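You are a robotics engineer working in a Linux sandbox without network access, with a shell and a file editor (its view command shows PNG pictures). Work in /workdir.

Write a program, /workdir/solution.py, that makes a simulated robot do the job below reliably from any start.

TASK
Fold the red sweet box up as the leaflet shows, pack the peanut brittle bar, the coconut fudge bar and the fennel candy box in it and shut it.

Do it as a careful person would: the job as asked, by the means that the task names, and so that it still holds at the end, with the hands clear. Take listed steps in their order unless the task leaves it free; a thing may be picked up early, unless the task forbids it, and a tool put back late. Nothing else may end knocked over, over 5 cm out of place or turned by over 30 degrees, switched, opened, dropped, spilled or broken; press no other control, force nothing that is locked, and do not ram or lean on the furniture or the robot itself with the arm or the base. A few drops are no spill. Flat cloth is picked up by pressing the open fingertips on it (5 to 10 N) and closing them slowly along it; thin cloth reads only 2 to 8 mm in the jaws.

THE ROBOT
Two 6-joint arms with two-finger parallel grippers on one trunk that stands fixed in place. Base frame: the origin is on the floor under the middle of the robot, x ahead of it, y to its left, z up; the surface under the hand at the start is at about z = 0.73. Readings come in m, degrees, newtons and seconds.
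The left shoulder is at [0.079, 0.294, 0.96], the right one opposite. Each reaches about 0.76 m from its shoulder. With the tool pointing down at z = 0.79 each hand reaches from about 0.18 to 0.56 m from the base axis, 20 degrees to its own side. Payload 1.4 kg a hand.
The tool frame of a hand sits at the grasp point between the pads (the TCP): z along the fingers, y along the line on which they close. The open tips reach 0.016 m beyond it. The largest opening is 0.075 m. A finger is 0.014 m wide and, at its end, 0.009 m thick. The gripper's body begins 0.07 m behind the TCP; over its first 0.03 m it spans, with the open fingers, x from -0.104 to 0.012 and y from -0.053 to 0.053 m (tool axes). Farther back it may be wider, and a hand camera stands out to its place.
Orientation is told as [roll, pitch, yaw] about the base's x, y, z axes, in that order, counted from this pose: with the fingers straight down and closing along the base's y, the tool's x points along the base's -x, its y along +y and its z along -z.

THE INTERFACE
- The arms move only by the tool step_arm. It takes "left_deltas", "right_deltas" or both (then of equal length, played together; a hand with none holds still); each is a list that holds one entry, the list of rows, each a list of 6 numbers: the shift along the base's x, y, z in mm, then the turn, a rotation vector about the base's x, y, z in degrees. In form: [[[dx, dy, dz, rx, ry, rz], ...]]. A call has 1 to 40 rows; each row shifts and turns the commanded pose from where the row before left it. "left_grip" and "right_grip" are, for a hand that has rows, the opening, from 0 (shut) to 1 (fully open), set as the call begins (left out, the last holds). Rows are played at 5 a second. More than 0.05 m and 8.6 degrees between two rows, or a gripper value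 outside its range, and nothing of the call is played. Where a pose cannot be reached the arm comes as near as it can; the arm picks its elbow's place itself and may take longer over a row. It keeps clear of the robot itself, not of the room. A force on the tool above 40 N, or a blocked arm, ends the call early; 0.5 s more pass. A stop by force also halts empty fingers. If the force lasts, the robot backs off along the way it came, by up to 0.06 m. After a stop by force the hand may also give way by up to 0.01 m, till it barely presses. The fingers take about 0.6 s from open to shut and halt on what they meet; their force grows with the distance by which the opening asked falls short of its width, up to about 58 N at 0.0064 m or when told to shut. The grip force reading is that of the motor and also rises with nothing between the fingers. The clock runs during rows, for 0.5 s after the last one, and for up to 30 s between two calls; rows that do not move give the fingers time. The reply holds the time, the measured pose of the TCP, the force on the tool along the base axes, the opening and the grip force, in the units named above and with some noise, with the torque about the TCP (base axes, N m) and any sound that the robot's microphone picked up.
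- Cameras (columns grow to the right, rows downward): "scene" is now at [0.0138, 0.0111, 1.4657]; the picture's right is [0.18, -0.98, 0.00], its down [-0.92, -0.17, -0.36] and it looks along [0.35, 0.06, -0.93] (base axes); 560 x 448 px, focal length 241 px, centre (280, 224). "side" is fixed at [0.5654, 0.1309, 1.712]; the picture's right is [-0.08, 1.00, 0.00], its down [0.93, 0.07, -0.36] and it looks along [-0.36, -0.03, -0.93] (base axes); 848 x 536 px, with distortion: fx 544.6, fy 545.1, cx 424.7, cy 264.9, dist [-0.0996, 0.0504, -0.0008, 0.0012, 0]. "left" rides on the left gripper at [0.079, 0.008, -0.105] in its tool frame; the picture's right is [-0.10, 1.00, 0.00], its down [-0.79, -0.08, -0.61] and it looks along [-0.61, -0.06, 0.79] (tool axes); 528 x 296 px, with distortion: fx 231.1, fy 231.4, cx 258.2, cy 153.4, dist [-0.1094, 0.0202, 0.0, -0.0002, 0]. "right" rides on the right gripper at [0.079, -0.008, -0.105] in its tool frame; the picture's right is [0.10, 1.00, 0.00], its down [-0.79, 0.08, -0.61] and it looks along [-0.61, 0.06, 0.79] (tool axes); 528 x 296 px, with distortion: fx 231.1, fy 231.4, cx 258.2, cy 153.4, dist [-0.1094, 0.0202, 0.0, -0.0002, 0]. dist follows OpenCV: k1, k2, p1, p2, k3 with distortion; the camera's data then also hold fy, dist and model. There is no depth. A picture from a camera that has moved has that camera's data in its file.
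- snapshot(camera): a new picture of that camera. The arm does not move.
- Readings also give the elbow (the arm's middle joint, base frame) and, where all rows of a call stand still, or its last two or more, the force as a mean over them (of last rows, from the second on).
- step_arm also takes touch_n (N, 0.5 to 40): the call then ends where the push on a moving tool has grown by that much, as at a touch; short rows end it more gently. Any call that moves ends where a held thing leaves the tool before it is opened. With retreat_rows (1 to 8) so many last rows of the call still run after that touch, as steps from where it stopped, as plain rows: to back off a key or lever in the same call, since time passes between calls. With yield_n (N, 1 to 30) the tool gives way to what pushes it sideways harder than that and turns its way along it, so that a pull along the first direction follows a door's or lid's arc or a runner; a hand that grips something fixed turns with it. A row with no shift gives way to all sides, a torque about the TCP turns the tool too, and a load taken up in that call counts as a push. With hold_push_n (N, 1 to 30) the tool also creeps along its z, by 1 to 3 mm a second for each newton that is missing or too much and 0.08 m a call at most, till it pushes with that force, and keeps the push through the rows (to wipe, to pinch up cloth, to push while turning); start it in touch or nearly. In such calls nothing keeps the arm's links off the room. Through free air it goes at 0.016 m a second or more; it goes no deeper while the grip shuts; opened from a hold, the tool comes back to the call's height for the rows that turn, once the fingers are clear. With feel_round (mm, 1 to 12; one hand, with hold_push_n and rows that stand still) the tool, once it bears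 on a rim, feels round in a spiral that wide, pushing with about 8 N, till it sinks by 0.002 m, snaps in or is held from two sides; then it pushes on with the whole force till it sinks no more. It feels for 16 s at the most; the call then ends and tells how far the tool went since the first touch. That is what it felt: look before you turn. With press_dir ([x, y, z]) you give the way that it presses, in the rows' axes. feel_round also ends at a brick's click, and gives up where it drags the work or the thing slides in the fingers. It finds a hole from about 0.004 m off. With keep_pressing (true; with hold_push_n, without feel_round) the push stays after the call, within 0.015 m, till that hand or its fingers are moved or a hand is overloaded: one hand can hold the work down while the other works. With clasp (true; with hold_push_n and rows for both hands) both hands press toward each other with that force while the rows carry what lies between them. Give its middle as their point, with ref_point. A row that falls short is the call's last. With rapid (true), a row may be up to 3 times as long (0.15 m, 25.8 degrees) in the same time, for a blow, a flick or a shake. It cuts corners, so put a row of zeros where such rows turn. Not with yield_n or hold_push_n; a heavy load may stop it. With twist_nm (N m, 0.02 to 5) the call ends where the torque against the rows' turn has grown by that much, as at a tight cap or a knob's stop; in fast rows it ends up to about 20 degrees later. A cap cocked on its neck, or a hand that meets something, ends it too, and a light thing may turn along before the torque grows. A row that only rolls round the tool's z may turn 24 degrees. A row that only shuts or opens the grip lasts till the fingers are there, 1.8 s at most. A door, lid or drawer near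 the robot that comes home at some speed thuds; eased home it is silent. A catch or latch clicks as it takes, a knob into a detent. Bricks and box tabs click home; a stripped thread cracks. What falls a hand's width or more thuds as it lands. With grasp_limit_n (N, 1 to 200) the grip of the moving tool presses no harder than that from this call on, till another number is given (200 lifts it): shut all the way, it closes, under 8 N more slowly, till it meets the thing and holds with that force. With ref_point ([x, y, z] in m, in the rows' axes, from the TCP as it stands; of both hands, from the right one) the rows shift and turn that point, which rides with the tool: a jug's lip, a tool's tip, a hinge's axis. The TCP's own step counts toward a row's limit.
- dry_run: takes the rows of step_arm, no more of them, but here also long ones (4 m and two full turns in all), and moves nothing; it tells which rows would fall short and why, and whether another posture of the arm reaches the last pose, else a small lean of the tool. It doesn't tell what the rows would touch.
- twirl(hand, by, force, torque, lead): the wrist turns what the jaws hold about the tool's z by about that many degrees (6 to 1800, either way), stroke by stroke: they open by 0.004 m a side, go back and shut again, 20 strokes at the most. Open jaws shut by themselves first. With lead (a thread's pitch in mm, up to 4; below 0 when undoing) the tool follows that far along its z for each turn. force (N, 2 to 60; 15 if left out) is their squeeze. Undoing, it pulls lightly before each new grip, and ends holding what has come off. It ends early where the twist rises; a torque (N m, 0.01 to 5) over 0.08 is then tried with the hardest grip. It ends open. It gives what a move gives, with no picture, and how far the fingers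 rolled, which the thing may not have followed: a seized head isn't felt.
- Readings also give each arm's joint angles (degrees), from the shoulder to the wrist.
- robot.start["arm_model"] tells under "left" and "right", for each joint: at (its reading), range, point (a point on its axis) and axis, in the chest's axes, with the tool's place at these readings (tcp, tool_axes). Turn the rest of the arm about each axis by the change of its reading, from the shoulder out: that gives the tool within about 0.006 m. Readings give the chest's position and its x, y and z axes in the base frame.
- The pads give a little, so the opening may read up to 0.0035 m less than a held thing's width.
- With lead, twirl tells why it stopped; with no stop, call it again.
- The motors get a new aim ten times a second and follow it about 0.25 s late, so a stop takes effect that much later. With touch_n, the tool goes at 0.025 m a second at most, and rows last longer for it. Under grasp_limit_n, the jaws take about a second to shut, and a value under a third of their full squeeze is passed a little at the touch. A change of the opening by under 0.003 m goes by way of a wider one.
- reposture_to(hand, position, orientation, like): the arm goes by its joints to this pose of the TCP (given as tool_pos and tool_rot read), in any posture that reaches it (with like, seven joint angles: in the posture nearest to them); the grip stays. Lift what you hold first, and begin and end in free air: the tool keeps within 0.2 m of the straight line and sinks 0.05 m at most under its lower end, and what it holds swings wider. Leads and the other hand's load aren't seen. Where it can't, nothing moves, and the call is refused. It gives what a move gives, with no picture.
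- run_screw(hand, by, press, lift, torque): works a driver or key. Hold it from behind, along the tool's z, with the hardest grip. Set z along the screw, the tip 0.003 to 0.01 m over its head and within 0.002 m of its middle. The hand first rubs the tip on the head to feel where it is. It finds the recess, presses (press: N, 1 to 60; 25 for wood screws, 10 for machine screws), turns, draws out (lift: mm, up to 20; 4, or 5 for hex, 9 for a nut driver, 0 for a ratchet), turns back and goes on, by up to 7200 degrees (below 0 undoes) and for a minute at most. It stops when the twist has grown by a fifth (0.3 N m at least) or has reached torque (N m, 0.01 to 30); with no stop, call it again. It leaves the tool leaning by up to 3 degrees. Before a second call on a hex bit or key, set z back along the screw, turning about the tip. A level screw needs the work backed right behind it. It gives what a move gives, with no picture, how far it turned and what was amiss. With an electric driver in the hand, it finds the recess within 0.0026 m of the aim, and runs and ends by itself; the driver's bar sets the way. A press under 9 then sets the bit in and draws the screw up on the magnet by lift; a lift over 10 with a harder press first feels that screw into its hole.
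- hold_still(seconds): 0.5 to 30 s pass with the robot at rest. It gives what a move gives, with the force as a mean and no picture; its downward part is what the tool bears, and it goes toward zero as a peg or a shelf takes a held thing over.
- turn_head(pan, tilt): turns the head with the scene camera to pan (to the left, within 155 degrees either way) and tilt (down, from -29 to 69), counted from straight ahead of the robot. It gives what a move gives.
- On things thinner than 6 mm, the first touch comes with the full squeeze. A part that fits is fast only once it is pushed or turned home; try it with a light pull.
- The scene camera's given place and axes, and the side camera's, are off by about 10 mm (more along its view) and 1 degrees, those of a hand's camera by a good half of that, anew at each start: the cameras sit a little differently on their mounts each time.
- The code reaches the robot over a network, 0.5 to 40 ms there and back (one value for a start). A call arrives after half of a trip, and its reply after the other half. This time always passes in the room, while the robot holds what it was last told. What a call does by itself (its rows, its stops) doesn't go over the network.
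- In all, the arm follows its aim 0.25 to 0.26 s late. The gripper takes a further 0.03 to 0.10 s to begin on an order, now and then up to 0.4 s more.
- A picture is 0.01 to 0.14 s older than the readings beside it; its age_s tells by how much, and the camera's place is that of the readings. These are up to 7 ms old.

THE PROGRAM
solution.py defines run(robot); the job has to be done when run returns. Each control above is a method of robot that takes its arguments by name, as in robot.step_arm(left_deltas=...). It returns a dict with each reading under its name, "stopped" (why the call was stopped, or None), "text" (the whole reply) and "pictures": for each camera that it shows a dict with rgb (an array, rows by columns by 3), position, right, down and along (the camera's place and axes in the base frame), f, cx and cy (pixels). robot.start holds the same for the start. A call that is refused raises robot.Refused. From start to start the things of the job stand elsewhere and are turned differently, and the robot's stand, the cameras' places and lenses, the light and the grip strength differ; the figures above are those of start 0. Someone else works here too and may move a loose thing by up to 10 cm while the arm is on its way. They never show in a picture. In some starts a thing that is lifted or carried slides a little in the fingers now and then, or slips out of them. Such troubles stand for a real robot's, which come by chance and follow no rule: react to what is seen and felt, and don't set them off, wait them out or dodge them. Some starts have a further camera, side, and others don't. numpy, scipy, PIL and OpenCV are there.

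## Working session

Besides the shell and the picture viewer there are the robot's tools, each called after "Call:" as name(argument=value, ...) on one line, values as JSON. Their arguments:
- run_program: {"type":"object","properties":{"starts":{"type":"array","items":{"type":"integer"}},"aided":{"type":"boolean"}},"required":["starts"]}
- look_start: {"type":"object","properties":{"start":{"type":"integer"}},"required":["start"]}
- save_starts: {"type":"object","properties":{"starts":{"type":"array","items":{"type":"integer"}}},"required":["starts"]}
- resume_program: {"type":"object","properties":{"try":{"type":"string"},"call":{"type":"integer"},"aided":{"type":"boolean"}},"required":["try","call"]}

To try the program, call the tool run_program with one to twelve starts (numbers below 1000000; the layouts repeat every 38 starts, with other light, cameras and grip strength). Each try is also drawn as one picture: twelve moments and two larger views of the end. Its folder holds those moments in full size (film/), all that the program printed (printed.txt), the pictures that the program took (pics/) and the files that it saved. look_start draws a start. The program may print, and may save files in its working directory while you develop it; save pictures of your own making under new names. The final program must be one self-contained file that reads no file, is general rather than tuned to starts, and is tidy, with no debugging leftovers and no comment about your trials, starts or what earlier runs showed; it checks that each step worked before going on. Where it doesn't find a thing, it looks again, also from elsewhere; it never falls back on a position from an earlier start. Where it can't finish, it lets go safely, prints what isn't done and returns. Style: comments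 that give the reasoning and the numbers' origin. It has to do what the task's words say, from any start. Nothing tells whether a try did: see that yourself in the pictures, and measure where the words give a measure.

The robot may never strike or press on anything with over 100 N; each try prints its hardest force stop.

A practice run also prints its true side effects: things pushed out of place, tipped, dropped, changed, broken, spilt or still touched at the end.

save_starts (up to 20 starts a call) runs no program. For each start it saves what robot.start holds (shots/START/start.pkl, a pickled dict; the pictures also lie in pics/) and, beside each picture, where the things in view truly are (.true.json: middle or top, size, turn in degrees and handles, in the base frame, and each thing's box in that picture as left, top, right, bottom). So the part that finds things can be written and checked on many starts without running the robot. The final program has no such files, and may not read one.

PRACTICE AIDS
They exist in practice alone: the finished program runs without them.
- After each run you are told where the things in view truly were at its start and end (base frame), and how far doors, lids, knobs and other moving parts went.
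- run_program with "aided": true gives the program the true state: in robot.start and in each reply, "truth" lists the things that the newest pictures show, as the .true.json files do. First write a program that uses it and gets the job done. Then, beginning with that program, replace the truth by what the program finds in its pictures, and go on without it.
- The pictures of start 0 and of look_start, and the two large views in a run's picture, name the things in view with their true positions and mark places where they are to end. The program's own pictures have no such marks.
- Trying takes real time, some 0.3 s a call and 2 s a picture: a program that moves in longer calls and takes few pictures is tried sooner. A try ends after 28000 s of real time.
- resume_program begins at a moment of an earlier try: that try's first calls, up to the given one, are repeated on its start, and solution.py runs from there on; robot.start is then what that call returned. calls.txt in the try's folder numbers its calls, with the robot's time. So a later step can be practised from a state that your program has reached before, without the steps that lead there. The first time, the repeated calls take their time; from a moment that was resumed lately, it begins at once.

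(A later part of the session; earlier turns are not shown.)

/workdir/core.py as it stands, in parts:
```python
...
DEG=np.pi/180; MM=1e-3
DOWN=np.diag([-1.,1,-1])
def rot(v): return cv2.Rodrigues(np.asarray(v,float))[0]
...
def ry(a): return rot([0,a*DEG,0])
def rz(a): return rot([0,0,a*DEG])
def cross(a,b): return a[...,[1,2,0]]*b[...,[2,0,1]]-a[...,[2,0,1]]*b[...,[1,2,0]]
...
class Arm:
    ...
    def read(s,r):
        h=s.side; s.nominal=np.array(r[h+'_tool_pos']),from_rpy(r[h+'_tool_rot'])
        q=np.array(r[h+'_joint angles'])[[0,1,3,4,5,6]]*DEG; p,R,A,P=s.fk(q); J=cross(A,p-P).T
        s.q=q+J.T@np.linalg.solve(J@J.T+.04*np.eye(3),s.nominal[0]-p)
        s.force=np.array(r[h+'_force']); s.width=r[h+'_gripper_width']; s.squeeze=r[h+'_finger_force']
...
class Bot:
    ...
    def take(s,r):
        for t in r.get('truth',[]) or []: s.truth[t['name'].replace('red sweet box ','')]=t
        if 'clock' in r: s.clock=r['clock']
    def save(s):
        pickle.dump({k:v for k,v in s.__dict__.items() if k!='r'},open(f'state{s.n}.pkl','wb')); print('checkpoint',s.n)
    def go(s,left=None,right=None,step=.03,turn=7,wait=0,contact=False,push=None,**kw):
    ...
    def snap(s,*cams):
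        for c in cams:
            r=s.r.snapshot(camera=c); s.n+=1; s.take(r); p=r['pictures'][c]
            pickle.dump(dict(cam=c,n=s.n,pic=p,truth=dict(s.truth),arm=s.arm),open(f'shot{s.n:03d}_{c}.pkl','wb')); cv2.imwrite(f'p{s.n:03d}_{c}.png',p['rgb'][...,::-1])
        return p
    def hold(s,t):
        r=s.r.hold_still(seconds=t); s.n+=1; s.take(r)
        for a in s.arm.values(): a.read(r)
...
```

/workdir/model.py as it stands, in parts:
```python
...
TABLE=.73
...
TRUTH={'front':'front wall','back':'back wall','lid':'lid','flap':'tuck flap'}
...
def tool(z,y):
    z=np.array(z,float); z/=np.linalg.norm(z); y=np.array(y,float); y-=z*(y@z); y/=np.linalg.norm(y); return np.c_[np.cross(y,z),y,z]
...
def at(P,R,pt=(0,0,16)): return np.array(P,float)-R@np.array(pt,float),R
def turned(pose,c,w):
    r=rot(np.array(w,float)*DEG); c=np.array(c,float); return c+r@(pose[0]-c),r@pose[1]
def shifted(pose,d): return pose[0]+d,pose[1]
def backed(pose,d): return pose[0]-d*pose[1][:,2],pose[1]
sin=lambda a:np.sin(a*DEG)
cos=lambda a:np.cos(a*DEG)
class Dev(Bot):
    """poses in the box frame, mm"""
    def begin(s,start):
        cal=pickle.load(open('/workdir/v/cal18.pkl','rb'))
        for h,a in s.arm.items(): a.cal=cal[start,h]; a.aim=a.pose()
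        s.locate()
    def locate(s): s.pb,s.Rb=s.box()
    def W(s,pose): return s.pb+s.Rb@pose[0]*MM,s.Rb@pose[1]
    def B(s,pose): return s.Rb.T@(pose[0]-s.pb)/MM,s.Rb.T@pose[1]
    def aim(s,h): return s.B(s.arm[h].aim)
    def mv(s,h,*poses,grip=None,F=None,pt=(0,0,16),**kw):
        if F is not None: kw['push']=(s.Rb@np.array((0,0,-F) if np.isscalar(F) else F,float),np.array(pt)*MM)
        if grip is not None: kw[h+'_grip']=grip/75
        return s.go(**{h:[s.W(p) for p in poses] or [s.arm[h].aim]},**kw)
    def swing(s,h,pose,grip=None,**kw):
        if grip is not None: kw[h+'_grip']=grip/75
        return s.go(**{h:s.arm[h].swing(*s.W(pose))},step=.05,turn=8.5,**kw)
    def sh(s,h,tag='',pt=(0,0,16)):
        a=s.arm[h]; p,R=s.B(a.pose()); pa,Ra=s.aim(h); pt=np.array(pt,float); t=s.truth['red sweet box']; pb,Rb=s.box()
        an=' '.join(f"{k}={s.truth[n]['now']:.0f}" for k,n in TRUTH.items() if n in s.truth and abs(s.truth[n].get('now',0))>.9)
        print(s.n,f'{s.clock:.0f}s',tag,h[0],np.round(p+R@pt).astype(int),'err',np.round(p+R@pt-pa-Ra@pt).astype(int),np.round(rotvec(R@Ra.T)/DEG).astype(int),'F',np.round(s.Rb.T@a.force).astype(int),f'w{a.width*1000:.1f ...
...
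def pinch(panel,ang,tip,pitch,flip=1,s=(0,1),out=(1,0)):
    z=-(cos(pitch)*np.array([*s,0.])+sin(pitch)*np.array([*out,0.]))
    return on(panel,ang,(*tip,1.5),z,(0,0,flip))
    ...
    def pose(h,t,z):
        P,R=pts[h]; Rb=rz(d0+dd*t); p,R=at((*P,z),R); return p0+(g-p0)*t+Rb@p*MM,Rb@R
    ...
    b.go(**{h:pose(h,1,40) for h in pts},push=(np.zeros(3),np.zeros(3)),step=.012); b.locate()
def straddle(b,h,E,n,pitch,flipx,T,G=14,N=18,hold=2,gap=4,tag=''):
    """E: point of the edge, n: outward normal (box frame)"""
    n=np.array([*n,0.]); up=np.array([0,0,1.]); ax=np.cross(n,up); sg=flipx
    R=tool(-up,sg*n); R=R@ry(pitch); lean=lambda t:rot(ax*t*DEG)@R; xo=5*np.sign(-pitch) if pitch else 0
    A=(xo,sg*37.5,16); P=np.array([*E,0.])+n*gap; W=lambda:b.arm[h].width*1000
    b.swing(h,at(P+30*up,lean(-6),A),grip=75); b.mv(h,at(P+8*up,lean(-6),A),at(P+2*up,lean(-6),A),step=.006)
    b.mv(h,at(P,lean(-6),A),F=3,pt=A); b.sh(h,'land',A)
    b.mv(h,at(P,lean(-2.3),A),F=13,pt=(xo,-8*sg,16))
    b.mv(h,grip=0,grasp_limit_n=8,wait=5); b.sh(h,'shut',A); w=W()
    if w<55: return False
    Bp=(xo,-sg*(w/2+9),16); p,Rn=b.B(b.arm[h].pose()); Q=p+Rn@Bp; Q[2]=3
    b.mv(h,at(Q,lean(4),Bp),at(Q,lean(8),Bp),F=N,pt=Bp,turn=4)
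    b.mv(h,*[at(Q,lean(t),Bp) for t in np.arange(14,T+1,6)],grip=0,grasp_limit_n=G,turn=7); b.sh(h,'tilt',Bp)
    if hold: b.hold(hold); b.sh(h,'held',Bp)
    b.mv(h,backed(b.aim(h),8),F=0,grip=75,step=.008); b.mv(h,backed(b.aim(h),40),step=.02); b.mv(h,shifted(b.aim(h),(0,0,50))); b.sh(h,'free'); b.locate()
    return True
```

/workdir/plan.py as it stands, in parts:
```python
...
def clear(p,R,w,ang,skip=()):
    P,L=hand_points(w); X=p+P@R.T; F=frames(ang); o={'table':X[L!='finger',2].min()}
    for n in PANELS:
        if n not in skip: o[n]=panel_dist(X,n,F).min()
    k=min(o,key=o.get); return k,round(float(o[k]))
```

```bash
cd /workdir
cat > solution.py <<'E'
import sys; sys.path.insert(0,'/workdir')
from model import *
def trial(b,h,E,n,pitch,sg,G,N,gap=4):
    n=np.array([*n,0.]); up=np.array([0,0,1.]); ax=np.cross(n,up)
    R=tool(-up,sg*n); R=R@ry(pitch); lean=lambda t:rot(ax*t*DEG)@R; xo=5*np.sign(-pitch) if pitch else 0
    A=(xo,sg*37.5,16); P=np.array([*E,0.])+n*gap; W=lambda:b.arm[h].width*1000
    b.swing(h,at(P+30*up,lean(-6),A),grip=75); b.mv(h,at(P+8*up,lean(-6),A),at(P+2*up,lean(-6),A),step=.006)
    b.mv(h,at(P,lean(-6),A),F=3,pt=A)
    b.mv(h,at(P,lean(-2.3),A),F=13,pt=(xo,-8*sg,16))
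    b.mv(h,grip=0,grasp_limit_n=8,wait=5); w=W(); b.sh(h,'shut',(xo,sg*w/2,16))
    Bp=(xo,-sg*(w/2+9),16); p,Rn=b.B(b.arm[h].pose()); Q=p+Rn@Bp; Q[2]=3
    for t in (0,3,6,9,14,22,32,44):
        if W()<45: break
        b.mv(h,at(Q,lean(t),Bp),F=N,pt=Bp,grip=0,grasp_limit_n=G if t>3 else 8); b.sh(h,f't{t}',(xo,sg*W()/2,16))
    b.mv(h,backed(b.aim(h),8),F=0,grip=75,step=.008); b.mv(h,backed(b.aim(h),40),step=.02); b.sh(h,'free'); b.locate()
@guard
def run(robot):
    b=Dev(robot,'/workdir/runs/032_start3/state6.pkl'); h='right'
    trial(b,h,(113,120.5),(0,1),0,-1,14,18)
    trial(b,h,(118,120),(0,1),-15,-1,20,22)
E
```

```text
(no output)
```

Call:
resume_program(try="runs/032_start3", call=6, aided=true)

```text
start 3: the program ran to its end; ended at 52 s after 27 calls; force stops 0; side effects: sweet box right back ear is still touched; sweet box right side is still touched; picture: runs/033_start3/film.png
truly, at the start (base frame, m): red sweet box middle [0.414, -0.085, 0.731], turned -94.0 degrees; peanut brittle bar middle [0.222, 0.152, 0.738], turned 72.0 degrees; red sweet box inside top [0.418, -0.085, 0.733], turned -94.0 degrees; coconut fudge bar middle [0.377, 0.342, 0.738], turned -89.0 degrees; fennel candy box middle [0.375, 0.215, 0.739], turned -135.0 degrees; red sweet box front wall middle [0.323, -0.079, 0.731], turned to 0.0 degrees (shut 90.0, open 0.0); red sweet box right front ear middle [0.316, -0.195, 0.731], turned to -0.0 degrees (shut 90.0, open 0.0); red sweet box left front ear middle [0.332, 0.037, 0.731], turned to -0.0 degrees (shut 90.0, open 0.0); red sweet box right outer wall middle [0.405, -0.211, 0.731], turned to -0.0 degrees (shut 90.0, open 0.0); red sweet box left outer wall middle [0.422, 0.041, 0.731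], turned to -0.0 degrees (shut 90.0, open 0.0); red sweet box right wall top middle [0.403, -0.246, 0.731], turned to 0.0 degrees (shut 90.0, open 0.0); red sweet box back wall middle [0.505, -0.091, 0.731], turned to -0.0 degrees (shut 90.0, open 0.0); red sweet box left wall top middle [0.425, 0.077, 0.731], turned to 0.0 degrees (shut 90.0, open 0.0); red sweet box right inner wall middle [0.4, -0.282, 0.731], turned to 0.0 degrees (shut 90.0, open 0.0); red sweet box right back ear middle [0.496, -0.207, 0.731], turned to 0.0 degrees (shut 90.0, open 0.0); red sweet box left back ear middle [0.512, 0.025, 0.731], turned to 0.0 degrees (shut 90.0, open 0.0)
truly, at the end (base frame, m): red sweet box middle [0.425, -0.11, 0.732], turned -107.0 degrees; peanut brittle bar middle [0.222, 0.152, 0.738], turned 72.0 degrees; red sweet box inside top [0.429, -0.111, 0.734], turned -107.0 degrees; coconut fudge bar middle [0.377, 0.342, 0.738], turned -89.0 degrees; fennel candy box middle [0.375, 0.215, 0.739], turned -135.0 degrees; red sweet box right back ear middle [0.466, -0.242, 0.759], turned to 13.0 degrees (shut 90.0, open 0.0); red sweet box right outer wall middle [0.389, -0.23, 0.732], turned to -1.6 degrees (shut 90.0, open 0.0); red sweet box right wall top middle [0.379, -0.265, 0.731], turned to 1.3 degrees (shut 90.0, open 0.0); red sweet box right lid wing middle [0.536, -0.253, 0.818], turned to 0.1 degrees (shut 90.0, open 0.0); red sweet box right inner wall middle [0.369, -0.299, 0.732], turned to 0.1 degrees (shut 90.0, open 0.0); red sweet box back wall middle [0.504, -0.133, 0.755], turned to 43.7 degrees (shut 90.0, open 0.0); red sweet box lid middle [0.566, -0.151, 0.817], turned to 0.0 degrees (shut 90.0, open 0.0); red sweet box right front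 ear middle [0.305, -0.195, 0.734], turned to 0.9 degrees (shut 90.0, open 0.0); red sweet box front wall middle [0.337, -0.084, 0.732], turned to 0.1 degrees (shut 90.0, open 0.0); red sweet box tuck flap middle [0.626, -0.168, 0.876], turned to -0.2 degrees (shut 90.0, open 0.0); red sweet box left back ear middle [0.536, -0.021, 0.753], turned to 0.1 degrees (shut 90.0, open 0.0)
truly, parts that move: red sweet box front wall turns from 90 (shut) to 0 (open) degrees: 0 at the start, 0 to 0.1 on the way, 0.1 at the end; red sweet box right front ear turns from 90 (shut) to 0 (open) degrees: -0 at the start, -0 to 0.9 on the way, 0.9 at the end; red sweet box left front ear turns from 90 (shut) to 0 (open) degrees: -0 at the start, -0 to 0.1 on the way, 0.1 at the end; red sweet box right outer wall turns from 90 (shut) to 0 (open) degrees: -0 at the start, -1.6 to 0.9 on the way, -1.6 at the end; red sweet box left outer wall turns from 90 (shut) to 0 (open) degrees: -0 at the start, -0 to -0 on the way, 0 at the end; red sweet box right wall top turns from 90 (shut) to 0 (open) degrees: 0 at the start, -0.1 to 1.3 on the way, 1.3 at the end; red sweet box back wall turns from 90 (shut) to 0 (open) degrees: -0 at the start, -0 to 43.7 on the way, 43.7 at the end; red sweet box left wall top turns from 90 (shut) to 0 (open) degrees: 0 at the start, 0 to 1.3 on the way, 0.4 at the end
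11 22s shut r [113 122   0] err [0 0 0] [ 0 -1  0] F [-3  3 13] w70.3/7  | box [ 0 -1  2] -0.2 0
12 23s t0 r [113 122   1] err [ 1  0 -2] [-1  0  0] F [-1  3 20] w70.2/7 back=1 bearR=2 | box [ 0 -1  2] -0.2 0
13 24s t3 r [113 122   6] err [ 1  0 -2] [ 0  0 -1] F [-2  3 18] w70.3/6 back=4 bearR=4 | box [ 0 -1  2] -0.2 0
14 25s t6 r [113 121   9] err [ 1  0 -2] [0 0 0] F [-1  3 19] w69.5/14 back=8 bearR=5 | box [ 0 -1  2] -0.2 0
15 26s t9 r [113 121  13] err [ 1  0 -2] [-1  0  0] F [-2  3 18] w69.4/13 back=10 bearR=8 | box [ 0 -1  2] -0.2 0
16 26s t14 r [113 119  19] err [ 1  0 -3] [0 0 0] F [-2  2 20] w69.0/11 back=14 bearR=14 | box [ 0 -1  2] -0.2 0
17 27s t22 r [112 100  22] err [ 0 -7 -7] [-1 -1  0] F [-1  0 17] w49.7/0  | box [1 1 2] 0.5 0
18 28s t32 r [113  85  22] err [  1  -9 -13] [-2  0  0] F [ 0  0 13] w32.4/0  | box [1 2 2] 1.0 0
20 31s free r [112  56  66] err [-1  1 -1] [0 0 0] F [-2  3 -1] w75.1/0  | box [ 1 -2  2] 0.3 0
25 43s shut r [119 122   0] err [1 0 0] [ 1 -1  0] F [-2  5 14] w70.9/9  | box [0 1 2] 0.2 0
26 44s t0 r [121 121   0] err [ 2 -1 -3] [0 0 0] F [ 0  3 24] w70.9/9 back=2 | box [0 1 2] 0.2 0
27 45s t3 r [120 122   5] err [ 2  0 -2] [0 0 0] F [ 0  1 24] w70.9/8 back=4 bearR=3 | box [0 1 2] 0.2 0
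28 46s t6 r [121 121   9] err [ 3  0 -3] [ 0  0 -1] F [ 0  3 23] w68.7/15 back=8 bearR=4 | box [0 1 2] 0.2 0
29 47s t9 r [120 121  12] err [ 2  1 -3] [ 0  0 -1] F [ 0  3 23] w66.9/15 back=10 bearR=6 | box [0 1 2] 0.2 0
30 48s t14 r [120 119  19] err [ 2  3 -3] [ 0  0 -1] F [-2  1 19] w63.6/13 back=14 bearR=11 | box [0 1 2] 0.2 0
31 49s t22 r [121 114  25] err [ 2  3 -5] [ 1  0 -1] F [-1  2 19] w58.6/11 back=22 bearR=12 | box [0 1 3] 0.2 1
32 50s t32 r [120 109  34] err [ 2  5 -7] [ 1  0 -1] F [-1  5 15] w56.8/17 back=31 bearR=12 | box [0 1 3] 0.2 1
STOPPED 33 stopped in row 2 (right hand): the arm was blocked (hand on something outside); the commanded pose is now the measured one
ABORT
```

```bash
cd /workdir; python3 - <<'E'
s=open('model.py').read(); i=s.index('def straddle')
s=s[:i]+'''def straddle(b,h,E,n,pitch,sg,T,G=17,N=18,hold=2,gap=4):
    """E: point of the edge, n: outward normal (box frame)"""
    n=np.array([*n,0.]); up=np.array([0,0,1.]); ax=np.cross(n,up)
    R=tool(-up,sg*n); R=R@ry(pitch); lean=lambda t:rot(ax*t*DEG)@R; xo=5*np.sign(-pitch) if pitch else 0
    A=(xo,sg*37.5,16); P=np.array([*E,0.])+n*gap; W=lambda:b.arm[h].width*1000
    b.swing(h,at(P+30*up,lean(-6),A),grip=75); b.mv(h,at(P+8*up,lean(-6),A),at(P+2*up,lean(-6),A),step=.006)
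    b.mv(h,at(P,lean(-6),A),F=3,pt=A)
    b.mv(h,at(P,lean(-2.5),A),F=14,pt=(xo,0,16))
    b.mv(h,grip=0,grasp_limit_n=8,wait=5); w=W(); b.sh(h,'shut',(xo,sg*w/2,16)); ok=w>55
    if ok:
        Bp=(xo,-sg*(w/2+9),16); p,Rn=b.B(b.arm[h].pose()); Q=p+Rn@Bp; Q[2]=3
        b.mv(h,*[at(Q+n*t*.1,lean(t),Bp) for t in np.r_[0,np.linspace(4,T,8)]],F=N,pt=Bp,grip=0,grasp_limit_n=G,turn=7); b.sh(h,'tilt',(xo,-sg*(W()/2+9),16)); ok=W()>48
        if hold and ok: b.hold(hold)
    b.mv(h,backed(b.aim(h),8),F=0,grip=75,step=.008); b.mv(h,backed(b.aim(h),20),step=.02); b.swing(h,at(P-20*n+70*up,lean(10),A)); b.sh(h,'free'); b.locate()
    return ok
def ang(b,k): return b.truth[TRUTH[k]]['now']
def carried(b,pose,goal,t):
    """pose in the box frame, with the box t of the way to goal"""
    d0=np.arctan2(b.Rb[1,0],b.Rb[0,0])/DEG; dd=(goal[2]-90-d0+180)%360-180; r=rz(dd*t)
    return b.Rb.T@(np.array([*goal[:2],TABLE])-b.pb)/MM*t+r@pose[0],r@pose[1]
'''
open('model.py','w').write(s)
E
cat > solution.py <<'E'
import sys; sys.path.insert(0,'/workdir')
from model import *
@guard
def run(robot):
    b=Dev(robot,'/workdir/runs/032_start3/state6.pkl'); h='right'
    for k in range(3):
        straddle(b,h,(117,59+61*cos(ang(b,'back'))),(0,1),-10,-1,50)
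        if ang(b,'back')>18: break
    for k in range(3):
        straddle(b,h,(40,-59-65*cos(ang(b,'front'))),(0,-1),-15,1,48)
        if ang(b,'front')>18: break
    b.save()
    th=ang(b,'front'); psi=45; X=-45; r=40; pitch=20
    f=lambda a,r=r:pinch('front',{'front':a},(X,-59-r),pitch,-1,(0,-1))
    nrm=np.array([0,-sin(psi),-cos(psi)]); off=65*sin(psi-th)+6; w=50
    p0=shifted(f(psi),nrm*(off-w/2))
    print(clear(*p0,w,{'front':th,'back':22}),off)
    b.swing(h,backed(p0,45),grip=w); b.mv(h,p0,step=.012); b.sh(h,'in')
    b.mv(h,shifted(f(psi),nrm*(off-w/2)*.5),f(psi),grip=0,grasp_limit_n=200,step=.008,wait=2); b.sh(h,'shut'); b.save()
    goal=(.43,-.13,-40)
    b.mv(h,*[carried(b,f(psi+(80-psi)*t),goal,t) for t in np.linspace(0,1,9)[1:]],F=2); b.sh(h,'carried')
    b.pb=np.array([*goal[:2],TABLE]); b.Rb=rz(goal[2]-90)
    for a in (100,120,135,148):
        b.mv(h,f(a-7),f(a),F=6,pt=(0,0,16)); b.sh(h,a)
    b.hold(8); b.sh(h,'held'); b.mv(h,*[f(a) for a in range(140,84,-9)],F=1); b.sh(h,'back')
    b.mv(h,f(86),F=0,grip=30,wait=2); b.mv(h,backed(f(86),50)); b.sh(h,'free'); b.locate(); b.save(); b.snap('side')
E
```

```text
(no output)
```

Call:
resume_program(try="runs/032_start3", call=6, aided=true)

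```text
start 3: the program crashed; ended at 72 s after 30 calls; force stops 0; side effects: none; picture: runs/034_start3/film.png
truly, at the start (base frame, m): red sweet box middle [0.414, -0.085, 0.731], turned -94.0 degrees; peanut brittle bar middle [0.222, 0.152, 0.738], turned 72.0 degrees; red sweet box inside top [0.418, -0.085, 0.733], turned -94.0 degrees; coconut fudge bar middle [0.377, 0.342, 0.738], turned -89.0 degrees; fennel candy box middle [0.375, 0.215, 0.739], turned -135.0 degrees; red sweet box front wall middle [0.323, -0.079, 0.731], turned to 0.0 degrees (shut 90.0, open 0.0); red sweet box right front ear middle [0.316, -0.195, 0.731], turned to -0.0 degrees (shut 90.0, open 0.0); red sweet box left front ear middle [0.332, 0.037, 0.731], turned to -0.0 degrees (shut 90.0, open 0.0); red sweet box right outer wall middle [0.405, -0.211, 0.731], turned to -0.0 degrees (shut 90.0, open 0.0); red sweet box left outer wall middle [0.422, 0.041, 0.731], turned to -0.0 degrees (shut 90.0, open 0.0); red sweet box right wall top middle [0.403, -0.246, 0.731], turned to 0.0 degrees (shut 90.0, open 0.0); red sweet box back wall middle [0.505, -0.091, 0.731], turned to -0.0 degrees (shut 90.0, open 0.0); red sweet box left wall top middle [0.425, 0.077, 0.731], turned to 0.0 degrees (shut 90.0, open 0.0); red sweet box right inner wall middle [0.4, -0.282, 0.731], turned to 0.0 degrees (shut 90.0, open 0.0); red sweet box right back ear middle [0.496, -0.207, 0.731], turned to 0.0 degrees (shut 90.0, open 0.0); red sweet box left back ear middle [0.512, 0.025, 0.731], turned to 0.0 degrees (shut 90.0, open 0.0)
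truly, at the end (base frame, m): red sweet box middle [0.415, -0.106, 0.732], turned -109.0 degrees; peanut brittle bar middle [0.222, 0.152, 0.738], turned 72.0 degrees; red sweet box inside top [0.418, -0.107, 0.733], turned -109.0 degrees; coconut fudge bar middle [0.377, 0.342, 0.738], turned -89.0 degrees; fennel candy box middle [0.375, 0.215, 0.739], turned -135.0 degrees; red sweet box front wall middle [0.331, -0.077, 0.745], turned to 24.3 degrees (shut 90.0, open 0.0); red sweet box right front ear middle [0.294, -0.187, 0.745], turned to 0.7 degrees (shut 90.0, open 0.0); red sweet box right outer wall middle [0.373, -0.225, 0.732], turned to 0.1 degrees (shut 90.0, open 0.0); red sweet box right wall top middle [0.361, -0.259, 0.732], turned to 0.5 degrees (shut 90.0, open 0.0); red sweet box left front ear middle [0.371, 0.033, 0.744], turned to 0.1 degrees (shut 90.0, open 0.0); red sweet box back wall middle [0.499, -0.136, 0.744], turned to 22.2 degrees (shut 90.0, open 0.0); red sweet box right back ear middle [0.458, -0.245, 0.745], turned to 4.9 degrees (shut 90.0, open 0.0); red sweet box right inner wall middle [0.349, -0.292, 0.732], turned to 0.1 degrees (shut 90.0, open 0.0); red sweet box left outer wall middle [0.457, 0.013, 0.732], turned to 0.0 degrees (shut 90.0, open 0.0); red sweet box left wall top middle [0.469, 0.046, 0.732], turned to 0.1 degrees (shut 90.0, open 0.0); red sweet box left back ear middle [0.536, -0.026, 0.743], turned to 0.1 degrees (shut 90.0, open 0.0)
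truly, parts that move: red sweet box front wall turns from 90 (shut) to 0 (open) degrees: 0 at the start, 0 to 51.5 on the way, 24.3 at the end; red sweet box right front ear turns from 90 (shut) to 0 (open) degrees: -0 at the start, -0 to 0.7 on the way, 0.7 at the end; red sweet box left front ear turns from 90 (shut) to 0 (open) degrees: -0 at the start, -0 to 0.1 on the way, 0.1 at the end; red sweet box right outer wall turns from 90 (shut) to 0 (open) degrees: -0 at the start, -0.4 to 0.7 on the way, 0.1 at the end; red sweet box left outer wall turns from 90 (shut) to 0 (open) degrees: -0 at the start, -0 to -0 on the way, 0 at the end; red sweet box right wall top turns from 90 (shut) to 0 (open) degrees: 0 at the start, -0.1 to 0.5 on the way, 0.5 at the end; red sweet box back wall turns from 90 (shut) to 0 (open) degrees: -0 at the start, -0 to 63.9 on the way, 22.2 at the end; red sweet box left wall top turns from 90 (shut) to 0 (open) degrees: 0 at the start, 0 to 0.1 on the way, 0.1 at the end
11 23s shut r [118 122   0] err [1 2 0] [ 1 -1  0] F [-1  1 13] w67.2/8  | box [ 0 -1  2] 0.0 0
12 25s tilt r [119  51  -1] err [ 1 -3 -8] [0 0 0] F [ 0  1 19] w56.8/11 back=47 bearR=18 | box [ 0 -1  3] 0.0 1
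16 34s free r [112  67  63] err [ 0  0 -2] [0 0 0] F [ 2 -4  0] w74.8/0 back=14 lid=-2 bearR=4 | box [ 0 -5  2] -1.9 0
21 40s shut r [115 120   0] err [-2  1  0] [1 0 0] F [-1  3 13] w68.5/6 back=11 lid=-2 bearR=4 | box [ 0 -1  2] -0.2 0
22 43s tilt r [117  49  -2] err [ 2 -3 -9] [0 0 0] F [ 0  1 17] w56.4/12 back=64 lid=-2 bearR=15 wingR=-1 | box [ 1 -2  2] 0.7 0
26 51s free r [111  67  69] err [-1  2  5] [1 1 0] F [ 2 -4  1] w75.2/0 back=22 bearR=5 wingR=-1 | box [ 0 -7  2] -0.3 0
31 62s shut r [  40 -125    0] err [0 0 0] [-1 -1  0] F [ 2 -2 19] w68.9/8 back=22 bearR=5 wingR=-1 | box [ 0 -1  1] -0.5 0
32 65s tilt r [ 42 -56   1] err [ 2  0 -7] [-1  0 -1] F [ 1 -3 17] w56.7/6 front=51 back=22 bearR=5 wingR=-1 | box [ 0 -1  1] -0.5 0
36 72s free r [ 34 -70  65] err [-1  1  0] [0 0 0] F [-3  4 -1] w74.9/0 front=24 back=22 bearR=5 wingR=-1 | box [0 1 2] -0.4 0
checkpoint 36
Traceback (most recent call last):
  File "/workdir/model.py", line 84, in run
    try: f(robot)
         ~^^^^^^^
  File "solution.py", line 17, in run
    print(clear(*p0,w,{'front':th,'back':22}),off)
          ^^^^^
NameError: name 'clear' is not defined
```

```bash
cd /workdir; python3 - <<'E'
s=open('solution.py').read()
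i=s.index('    for k in range(3):'); j=s.index('    th=ang')
s=s[:i]+s[j:]
s=s.replace("032_start3/state6","034_start3/state36").replace("    print(clear(*p0,w,{'front':th,'back':22}),off)\n","    b.sh(h,'start')\n").replace("h='right'","h='right'; b.take(robot.start); b.locate()")
open('solution.py','w').write(s)
E
cat solution.py | head -8
```

```text
import sys; sys.path.insert(0,'/workdir')
from model import *
@guard
def run(robot):
    b=Dev(robot,'/workdir/runs/034_start3/state36.pkl'); h='right'; b.take(robot.start); b.locate()
    th=ang(b,'front'); psi=45; X=-45; r=40; pitch=20
    f=lambda a,r=r:pinch('front',{'front':a},(X,-59-r),pitch,-1,(0,-1))
    nrm=np.array([0,-sin(psi),-cos(psi)]); off=65*sin(psi-th)+6; w=50
```

Call:
resume_program(try="runs/034_start3", call=36, aided=true)

```text
start 3: the program ran to its end; ended at 99 s after 13 calls; force stops 0; side effects: none; picture: runs/035_start3/film.png
truly, at the start (base frame, m): red sweet box middle [0.414, -0.085, 0.731], turned -94.0 degrees; peanut brittle bar middle [0.222, 0.152, 0.738], turned 72.0 degrees; red sweet box inside top [0.418, -0.085, 0.733], turned -94.0 degrees; coconut fudge bar middle [0.377, 0.342, 0.738], turned -89.0 degrees; fennel candy box middle [0.375, 0.215, 0.739], turned -135.0 degrees; red sweet box front wall middle [0.323, -0.079, 0.731], turned to 0.0 degrees (shut 90.0, open 0.0); red sweet box right front ear middle [0.316, -0.195, 0.731], turned to -0.0 degrees (shut 90.0, open 0.0); red sweet box left front ear middle [0.332, 0.037, 0.731], turned to -0.0 degrees (shut 90.0, open 0.0); red sweet box right outer wall middle [0.405, -0.211, 0.731], turned to -0.0 degrees (shut 90.0, open 0.0); red sweet box left outer wall middle [0.422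, 0.041, 0.731], turned to -0.0 degrees (shut 90.0, open 0.0); red sweet box right wall top middle [0.403, -0.246, 0.731], turned to 0.0 degrees (shut 90.0, open 0.0); red sweet box back wall middle [0.505, -0.091, 0.731], turned to -0.0 degrees (shut 90.0, open 0.0); red sweet box left wall top middle [0.425, 0.077, 0.731], turned to 0.0 degrees (shut 90.0, open 0.0); red sweet box right inner wall middle [0.4, -0.282, 0.731], turned to 0.0 degrees (shut 90.0, open 0.0); red sweet box right back ear middle [0.496, -0.207, 0.731], turned to 0.0 degrees (shut 90.0, open 0.0); red sweet box left back ear middle [0.512, 0.025, 0.731], turned to 0.0 degrees (shut 90.0, open 0.0)
truly, at the end (base frame, m): red sweet box middle [0.416, -0.127, 0.754], turned -126.0 degrees; peanut brittle bar middle [0.222, 0.152, 0.738], turned 72.0 degrees; red sweet box inside top [0.42, -0.13, 0.754], turned -126.0 degrees; coconut fudge bar middle [0.377, 0.342, 0.738], turned -89.0 degrees; fennel candy box middle [0.375, 0.215, 0.739], turned -135.0 degrees; red sweet box front wall middle [0.378, -0.099, 0.808], turned to 80.7 degrees (shut 90.0, open 0.0); red sweet box left front ear middle [0.442, -0.003, 0.808], turned to -10.2 degrees (shut 90.0, open 0.0); red sweet box left outer wall middle [0.49, -0.026, 0.754], turned to 0.3 degrees (shut 90.0, open 0.0); red sweet box right front ear middle [0.306, -0.19, 0.808], turned to -10.2 degrees (shut 90.0, open 0.0); red sweet box left wall top middle [0.512, 0.003, 0.754], turned to 0.1 degrees (shut 90.0, open 0.0); red sweet box back wall middle [0.487, -0.179, 0.732], turned to 22.5 degrees (shut 90.0, open 0.0); red sweet box right outer wall middle [0.342, -0.229, 0.754], turned to 0.2 degrees (shut 90.0, open 0.0); red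 sweet box left inner wall middle [0.532, 0.032, 0.755], turned to 0.1 degrees (shut 90.0, open 0.0); red sweet box left back ear middle [0.554, -0.084, 0.732], turned to 0.1 degrees (shut 90.0, open 0.0); red sweet box right wall top middle [0.321, -0.258, 0.754], turned to 0.5 degrees (shut 90.0, open 0.0); red sweet box right back ear middle [0.417, -0.272, 0.735], turned to 5.5 degrees (shut 90.0, open 0.0)
truly, parts that move: red sweet box front wall turns from 90 (shut) to 0 (open) degrees: 0 at the start, 0 to 146.7 on the way, 80.7 at the end; red sweet box right front ear turns from 90 (shut) to 0 (open) degrees: -0 at the start, -23.9 to 0.9 on the way, -10.2 at the end; red sweet box left front ear turns from 90 (shut) to 0 (open) degrees: -0 at the start, -23.9 to 0.1 on the way, -10.2 at the end; red sweet box right outer wall turns from 90 (shut) to 0 (open) degrees: -0 at the start, -0.3 to 1 on the way, 0.2 at the end; red sweet box left outer wall turns from 90 (shut) to 0 (open) degrees: -0 at the start, -0 to 0.8 on the way, 0.3 at the end; red sweet box right wall top turns from 90 (shut) to 0 (open) degrees: 0 at the start, -0.1 to 0.6 on the way, 0.5 at the end; red sweet box back wall turns from 90 (shut) to 0 (open) degrees: -0 at the start, -0 to 63.4 on the way, 22.5 at the end; red sweet box left wall top turns from 90 (shut) to 0 (open) degrees: 0 at the start, -0.1 to 0.1 on the way, 0.1 at the end
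36 72s start r [ 34 -71  65] err [-1  1  0] [0 0 0] F [-3  4 -1] w74.9/0 front=24 back=22 bearR=6 wingR=-1 | box [0 0 1] 0.0 0
38 77s in r [-44 -87  26] err [ 1  3 -1] [-1 -1  0] F [ 5 -2  6] w51.0/0 front=20 back=22 bearR=6 wingR=-1 | box [-4 -3  2] -0.4 0
39 78s shut r [-44 -85  32] err [1 3 2] [ 0 -1  0] F [-3 -1 -1] w2.4/60 front=42 back=23 bearR=6 wingR=-1 | box [-4 -3  4] 1.2 3
checkpoint 39
40 80s carried r [-58 -63  36] err [ -9 -38  -5] [-7  0 10] F [ 0 -6  3] w3.1/60 front=86 back=24 bearR=6 wingR=-1 | box [-10  -7   2] -6.6 0
41 82s 100 r [-38 -60  35] err [ 7 -8 -6] [-2 -2  2] F [ 4 -4  5] w2.1/60 front=102 back=24 bearR=6 wingR=-1 | box [ 4 -7  1] 1.0 0
42 83s 120 r [-38 -46  30] err [ 7 -7 -6] [-2 -1  1] F [ 1 -2  6] w2.1/60 front=122 back=25 bearR=6 wingR=-1 | box [ 4 -6  1] -0.2 0
43 84s 135 r [-38 -39  24] err [ 7 -8 -6] [-2 -1  1] F [ 5 -6  5] w2.1/60 front=137 back=25 fearR=-1 bearR=6 wingR=-1 fearL=-2 | box [ 4 -6  2] -0.2 0
44 85s 148 r [-44 -28  31] err [ 1 -3  9] [-1  0  1] F [ 5 -7 12] w2.5/60 front=142 back=25 fearR=-9 bearR=6 wingR=-1 fearL=-9 | box [ 2 -2  7] -0.7 6
45 94s held r [-42 -29  22] err [ 3 -4  0] [-2 -1  1] F [ 2 -5  6] w2.5/60 front=147 back=24 fearR=-24 bearR=6 wingR=-1 fearL=-24 | box [ 2 -2  4] -0.8 2
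46 97s back r [-39 -61  37] err [ 6  1 -5] [-1 -1  0] F [-6  1  0] w2.5/60 front=87 back=22 fearR=-10 bearR=6 wingR=-1 fearL=-10 | box [ 3 -2  2] -0.3 0
48 99s free r [-27 -63  88] err [ 1  2 -1] [0 0 0] F [-5  2  0] w30.1/0 front=81 back=22 fearR=-10 bearR=6 wingR=-1 fearL=-10 | box [  7 -13  24] 3.9 22
checkpoint 48
```

```bash
cd /workdir
cat >> model.py <<'E'
def bdir(b): return (np.arctan2(b.Rb[1,0],b.Rb[0,0])/DEG+90+180)%360-180
def shove(b,h,P,a):
    R=tool((0,0,-1),(-1,0,0)); P=np.array([*P,0.]); c=np.array([0,59,0.]); c=c-(P-c)*150**2/((P-c)@(P-c)); p0=at(P,R)
    b.swing(h,shifted(p0,(0,0,30)),grip=0); b.mv(h,shifted(p0,(0,0,2)),step=.01); b.mv(h,p0,F=3)
    b.mv(h,*[turned(p0,c,(0,0,t)) for t in np.linspace(0,a,8)[1:]],step=.015); b.mv(h,shifted(b.aim(h),(0,0,30)),F=0,step=.012); b.sh(h,'shoved'); b.locate()
def slide(b,h,goal,P=(40,0),N=6):
    R=tool((0,0,-1),(-1,0,0)); p0=at((*P,3),R); d=b.Rb.T@(np.array([*goal[:2],TABLE])-b.pb)/MM
    b.swing(h,shifted(p0,(0,0,30)),grip=0); b.mv(h,shifted(p0,(0,0,2)),step=.01); b.mv(h,p0,F=N)
    b.mv(h,shifted(p0,d),step=.012); b.mv(h,shifted(b.aim(h),(0,0,30)),F=0,step=.012); b.sh(h,f'slid {d.round()}'); b.locate()
def scoop(b,h,f,psi,th,edge,sgn,w=50):
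    nrm=np.array([0,sgn*sin(psi),-cos(psi)]); off=max(w/2,edge*sin(psi-th)+7) if psi>th+5 else w/2
    p0=shifted(f(psi),nrm*(off-w/2))
    b.swing(h,backed(p0,45),grip=w); b.mv(h,p0,step=.012); b.sh(h,'in')
    b.mv(h,shifted(f(psi),nrm*(off-w/2)*.5),f(psi),grip=0,grasp_limit_n=200,step=.008,wait=2); b.sh(h,'shut')
def setbox(b,goal): b.pb=np.array([*goal[:2],TABLE]); b.Rb=rz(goal[2]-90)
def bend(b,h,f,a0,a1,goal=None,F=5):
    n=int(abs(a1-a0)/5)+1
    b.mv(h,*[carried(b,f(a0+(a1-a0)*t),goal,t) if goal else f(a0+(a1-a0)*t) for t in np.arange(1,n+1)/n],F=F,turn=6,step=.012)
    if goal: setbox(b,goal)
    b.sh(h,f'bent {a1}')
E
cat > solution.py <<'E'
import sys; sys.path.insert(0,'/workdir')
from model import *
@guard
def run(robot):
    b=Dev(robot); b.begin(3); h='right'; G=(.43,-.14,-35)
    b.go(left=b.arm['left'].swing(np.array([.3,.33,.92]),DOWN),step=.05,turn=8.5)
    shove(b,h,(205,68),G[2]-bdir(b)-2); slide(b,h,G); b.save()
    for k in range(3):
        straddle(b,h,(117,59+61*cos(ang(b,'back'))),(0,1),-10,-1,50)
        if ang(b,'back')>18: break
    b.save()
    e=lambda a,r=38:pinch('bearR',{'back':a},(122,59+r),30,-1)
    scoop(b,h,e,45,ang(b,'back'),58,1); bend(b,h,e,45,90); b.hold(4); bend(b,h,e,90,48,F=0); b.mv(h,grip=24,wait=1); b.mv(h,backed(e(48),45)); b.sh(h,'free'); b.locate(); b.save()
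    b.mv(h,shifted(b.aim(h),(30,-30,40)))
    for k in range(3):
        straddle(b,h,(40,-59-65*cos(ang(b,'front'))),(0,-1),-15,1,48)
        if ang(b,'front')>18: break
    f=lambda a,r=40:pinch('front',{'front':a},(-35,-59-r),22,-1,(0,-1))
    scoop(b,h,f,45,ang(b,'front'),65,-1); bend(b,h,f,45,142,(.42,-.13,-40)); b.hold(12); bend(b,h,f,142,84,F=0)
    b.mv(h,grip=24,wait=1); b.mv(h,backed(f(84),50)); b.sh(h,'free'); b.locate(); b.save()
    a=ang(b,'back'); b.mv(h,shifted(b.aim(h),(100,0,20)))
    scoop(b,h,lambda a:e(a,32),max(a,45),a,58,1,30); e2=lambda a:e(a,32); bend(b,h,e2,max(a,45),140,(.44,-.13,-15)); b.hold(12); bend(b,h,e2,140,84,F=0)
    b.mv(h,grip=24,wait=1); b.mv(h,backed(e2(84),50)); b.sh(h,'free'); b.locate(); b.save(); b.snap('side')
E
```

```text
(no output)
```

Call:
run_program(starts=[3], aided=true)

```text
start 3: the program ran to its end; ended at 113 s after 52 calls; force stops 0; side effects: none; picture: runs/036_start3/film.png
truly, at the start (base frame, m): red sweet box middle [0.414, -0.085, 0.731], turned -94.0 degrees; peanut brittle bar middle [0.222, 0.152, 0.738], turned 72.0 degrees; red sweet box inside top [0.418, -0.085, 0.733], turned -94.0 degrees; coconut fudge bar middle [0.377, 0.342, 0.738], turned -89.0 degrees; fennel candy box middle [0.375, 0.215, 0.739], turned -135.0 degrees; red sweet box front wall middle [0.323, -0.079, 0.731], turned to 0.0 degrees (shut 90.0, open 0.0); red sweet box right front ear middle [0.316, -0.195, 0.731], turned to -0.0 degrees (shut 90.0, open 0.0); red sweet box left front ear middle [0.332, 0.037, 0.731], turned to -0.0 degrees (shut 90.0, open 0.0); red sweet box right outer wall middle [0.405, -0.211, 0.731], turned to -0.0 degrees (shut 90.0, open 0.0); red sweet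 box left outer wall middle [0.422, 0.041, 0.731], turned to -0.0 degrees (shut 90.0, open 0.0); red sweet box right wall top middle [0.403, -0.246, 0.731], turned to 0.0 degrees (shut 90.0, open 0.0); red sweet box back wall middle [0.505, -0.091, 0.731], turned to -0.0 degrees (shut 90.0, open 0.0); red sweet box left wall top middle [0.425, 0.077, 0.731], turned to 0.0 degrees (shut 90.0, open 0.0); red sweet box right inner wall middle [0.4, -0.282, 0.731], turned to 0.0 degrees (shut 90.0, open 0.0); red sweet box right back ear middle [0.496, -0.207, 0.731], turned to 0.0 degrees (shut 90.0, open 0.0); red sweet box left back ear middle [0.512, 0.025, 0.731], turned to 0.0 degrees (shut 90.0, open 0.0)
truly, at the end (base frame, m): red sweet box middle [0.372, -0.066, 0.732], turned -121.0 degrees; peanut brittle bar middle [0.222, 0.152, 0.738], turned 72.0 degrees; red sweet box inside top [0.375, -0.068, 0.733], turned -121.0 degrees; coconut fudge bar middle [0.377, 0.342, 0.738], turned -89.0 degrees; fennel candy box middle [0.375, 0.215, 0.739], turned -135.0 degrees; red sweet box front wall middle [0.295, -0.019, 0.742], turned to 19.2 degrees (shut 90.0, open 0.0); red sweet box right front ear middle [0.236, -0.119, 0.742], turned to 1.3 degrees (shut 90.0, open 0.0); red sweet box left front ear middle [0.356, 0.08, 0.742], turned to 0.4 degrees (shut 90.0, open 0.0); red sweet box right outer wall middle [0.306, -0.173, 0.732], turned to -0.0 degrees (shut 90.0, open 0.0); red sweet box left outer wall middle [0.437, 0.042, 0.732], turned to 0.2 degrees (shut 90.0, open 0.0); red sweet box back wall middle [0.444, -0.11, 0.752], turned to 38.0 degrees (shut 90.0, open 0.0); red sweet box right wall top middle [0.287, -0.204, 0.732], turned to 0.4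 degrees (shut 90.0, open 0.0); red sweet box left wall top middle [0.456, 0.073, 0.732], turned to -0.2 degrees (shut 90.0, open 0.0); red sweet box right back ear middle [0.383, -0.209, 0.75], turned to -2.1 degrees (shut 90.0, open 0.0); red sweet box left back ear middle [0.503, -0.01, 0.751], turned to 0.0 degrees (shut 90.0, open 0.0); red sweet box right inner wall middle [0.269, -0.234, 0.732], turned to -0.0 degrees (shut 90.0, open 0.0)
truly, parts that move: red sweet box front wall turns from 90 (shut) to 0 (open) degrees: 0 at the start, 0 to 51.4 on the way, 19.2 at the end; red sweet box right front ear turns from 90 (shut) to 0 (open) degrees: -0 at the start, -0 to 2.5 on the way, 1.3 at the end; red sweet box left front ear turns from 90 (shut) to 0 (open) degrees: -0 at the start, -0 to 0.4 on the way, 0.4 at the end; red sweet box right outer wall turns from 90 (shut) to 0 (open) degrees: -0 at the start, -0 to 2.7 on the way, -0 at the end; red sweet box left outer wall turns from 90 (shut) to 0 (open) degrees: -0 at the start, -0 to 0.3 on the way, 0.2 at the end; red sweet box right wall top turns from 90 (shut) to 0 (open) degrees: 0 at the start, -0.1 to 0.4 on the way, 0.4 at the end; red sweet box back wall turns from 90 (shut) to 0 (open) degrees: -0 at the start, -0 to 83.5 on the way, 38 at the end; red sweet box left wall top turns from 90 (shut) to 0 (open) degrees: 0 at the start, -0.3 to 0 on the way, -0.2 at the end
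6 10s shoved r [ 162 -104   31] err [0 2 1] [0 0 0] F [ 1  1 -3] w0.1/46  | box [-44 -49   2] -29.5 0
11 18s slid [ 51. 108.   0.] r [ 90 109  34] err [-1  1  1] [0 0 0] F [ 1 -2 -2] w0.1/46  | box [30 42  1] 7.4 0
checkpoint 11
16 27s shut r [117 122   0] err [0 1 0] [ 0 -1 -1] F [-2  3 12] w67.5/8  | box [0 0 2] 0.0 0
17 30s tilt r [119  51  -1] err [ 2 -3 -8] [-1  0 -1] F [-1  3 15] w56.8/16 back=46 bearR=18 | box [0 0 2] 0.0 1
21 37s free r [110  69  65] err [-2  2  1] [0 0 0] F [-3  1 -2] w74.6/0 back=14 lid=-2 bearR=5 | box [ 0 -5  2] -1.9 0
26 48s shut r [116 121   0] err [-1  0  0] [ 0 -1  0] F [ 0  3 14] w72.4/5 back=10 lid=-2 bearR=4 | box [0 0 2] 0.0 0
27 51s tilt r [118  47  -1] err [  2  -2 -10] [-1  0 -1] F [-3  4 14] w56.3/16 back=65 lid=-2 bearR=17 | box [0 0 2] 0.0 1
31 58s free r [110  67  66] err [-2  2  1] [0 0 0] F [ 0  0 -2] w75.2/0 back=23 lid=-1 bearR=5 | box [ 2 -7  2] -1.1 0
checkpoint 31
33 66s in r [128  97  32] err [6 9 6] [ 0 -1 -1] F [4 5 8] w50.7/0 back=23 lid=-1 bearR=5 | box [0 0 2] 0.0 0
34 68s shut r [120  80  33] err [-2 -6  4] [-2  0  0] F [0 4 0] w1.5/60 back=41 bearR=-3 | box [ -9 -11   2] -3.0 0
35 70s bent 90 r [120  51  49] err [-2 -8  9] [-3  2  0] F [ 6  0 11] w1.6/60 back=83 fearR=2 bearR=-3 outerR=3 | box [ -9 -11   6] -3.0 3
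37 77s bent 48 r [119  81  35] err [-3 -4  6] [-2  1  0] F [-1 -5  1] w1.5/60 back=45 fearR=1 bearR=-2 | box [-9 -8  1] -2.0 0
39 79s free r [145 111  59] err [0 1 0] [0 0 0] F [-1 -4  0] w23.7/0 back=40 fearR=1 bearR=-2 | box [-9 -8  2] -2.0 0
checkpoint 39
46 100s shut r [  41 -125    1] err [ 1 -1  1] [-1 -1  0] F [ 1 -1 20] w65.7/8 back=38 fearR=1 bearR=-2 | box [-1 -2  2] 1.1 0
47 102s tilt r [ 41 -59   2] err [ 1 -1 -5] [-1  0  0] F [-1  0 17] w56.1/14 front=51 back=38 fearR=1 bearR=-2 | box [-1 -2  1] 1.1 0
51 109s free r [ 34 -70  65] err [-1  1  0] [0 0 0] F [-3  2  0] w75.1/0 front=24 back=38 fearR=1 bearR=-2 | box [-1 -1  1] 1.3 0
NOTE 52 {'right hand out of reach, approached as far as the arm can': "row 11 (row 11: the arm would meet the robot's body; short by 0.009 m and 4.0 degrees)"}
   OFF 52 right [-18.  24.   8.] 13.4 [ 8.6  3.6 -1.4 -3.  14.3  4.2]
ABORT
```

```bash
cd /workdir
cat > solution.py <<'E'
import sys; sys.path.insert(0,'/workdir')
from model import *
def radius(b,h,a):
    p,R=b.B(b.arm[h].pose()); r=((p+16*R[:,2])[2]-1.5)/sin(a); print('r',round(r,1)); return r
@guard
def run(robot):
    b=Dev(robot,'/workdir/runs/036_start3/state31.pkl'); h='right'; G=(.43,-.13,-38); r=42
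    e=lambda a:pinch('bearR',{'back':a},(122,59+r),30,-1)
    scoop(b,h,e,45,ang(b,'back'),58,1); bend(b,h,e,45,75,G,F=1); bend(b,h,e,75,95); r=radius(b,h,90); b.hold(4); bend(b,h,e,95,48,F=0); b.mv(h,grip=24,wait=1); b.mv(h,backed(e(48),45)); b.sh(h,'free'); b.locate(); b.save()
    b.mv(h,shifted(b.aim(h),(30,-30,40)))
    for k in range(3):
        straddle(b,h,(40,-59-65*cos(ang(b,'front'))),(0,-1),-15,1,48)
        if ang(b,'front')>18: break
    r=42; f=lambda a:pinch('front',{'front':a},(-35,-59-r),22,-1,(0,-1))
    scoop(b,h,f,45,ang(b,'front'),67,-1); bend(b,h,f,45,90,(.42,-.13,-40)); r=radius(b,h,90); bend(b,h,f,90,143); b.hold(12); b.sh(h); bend(b,h,f,143,84,F=0)
    b.mv(h,grip=24,wait=1); b.mv(h,backed(f(84),50)); b.sh(h,'free'); b.locate(); b.save()
    a=ang(b,'back'); b.mv(h,shifted(b.aim(h),(100,0,20))); r=34; ps=max(a,46)
    scoop(b,h,e,ps,a,58,1,34); bend(b,h,e,ps,90,(.44,-.13,-30)); r=radius(b,h,90); bend(b,h,e,90,143,(.44,-.13,-15)); b.hold(12); b.sh(h); bend(b,h,e,143,84,F=0)
    b.mv(h,grip=24,wait=1); b.mv(h,backed(e(84),50)); b.sh(h,'free'); b.locate(); b.save(); b.snap('side')
E
```

```text
(no output)
```

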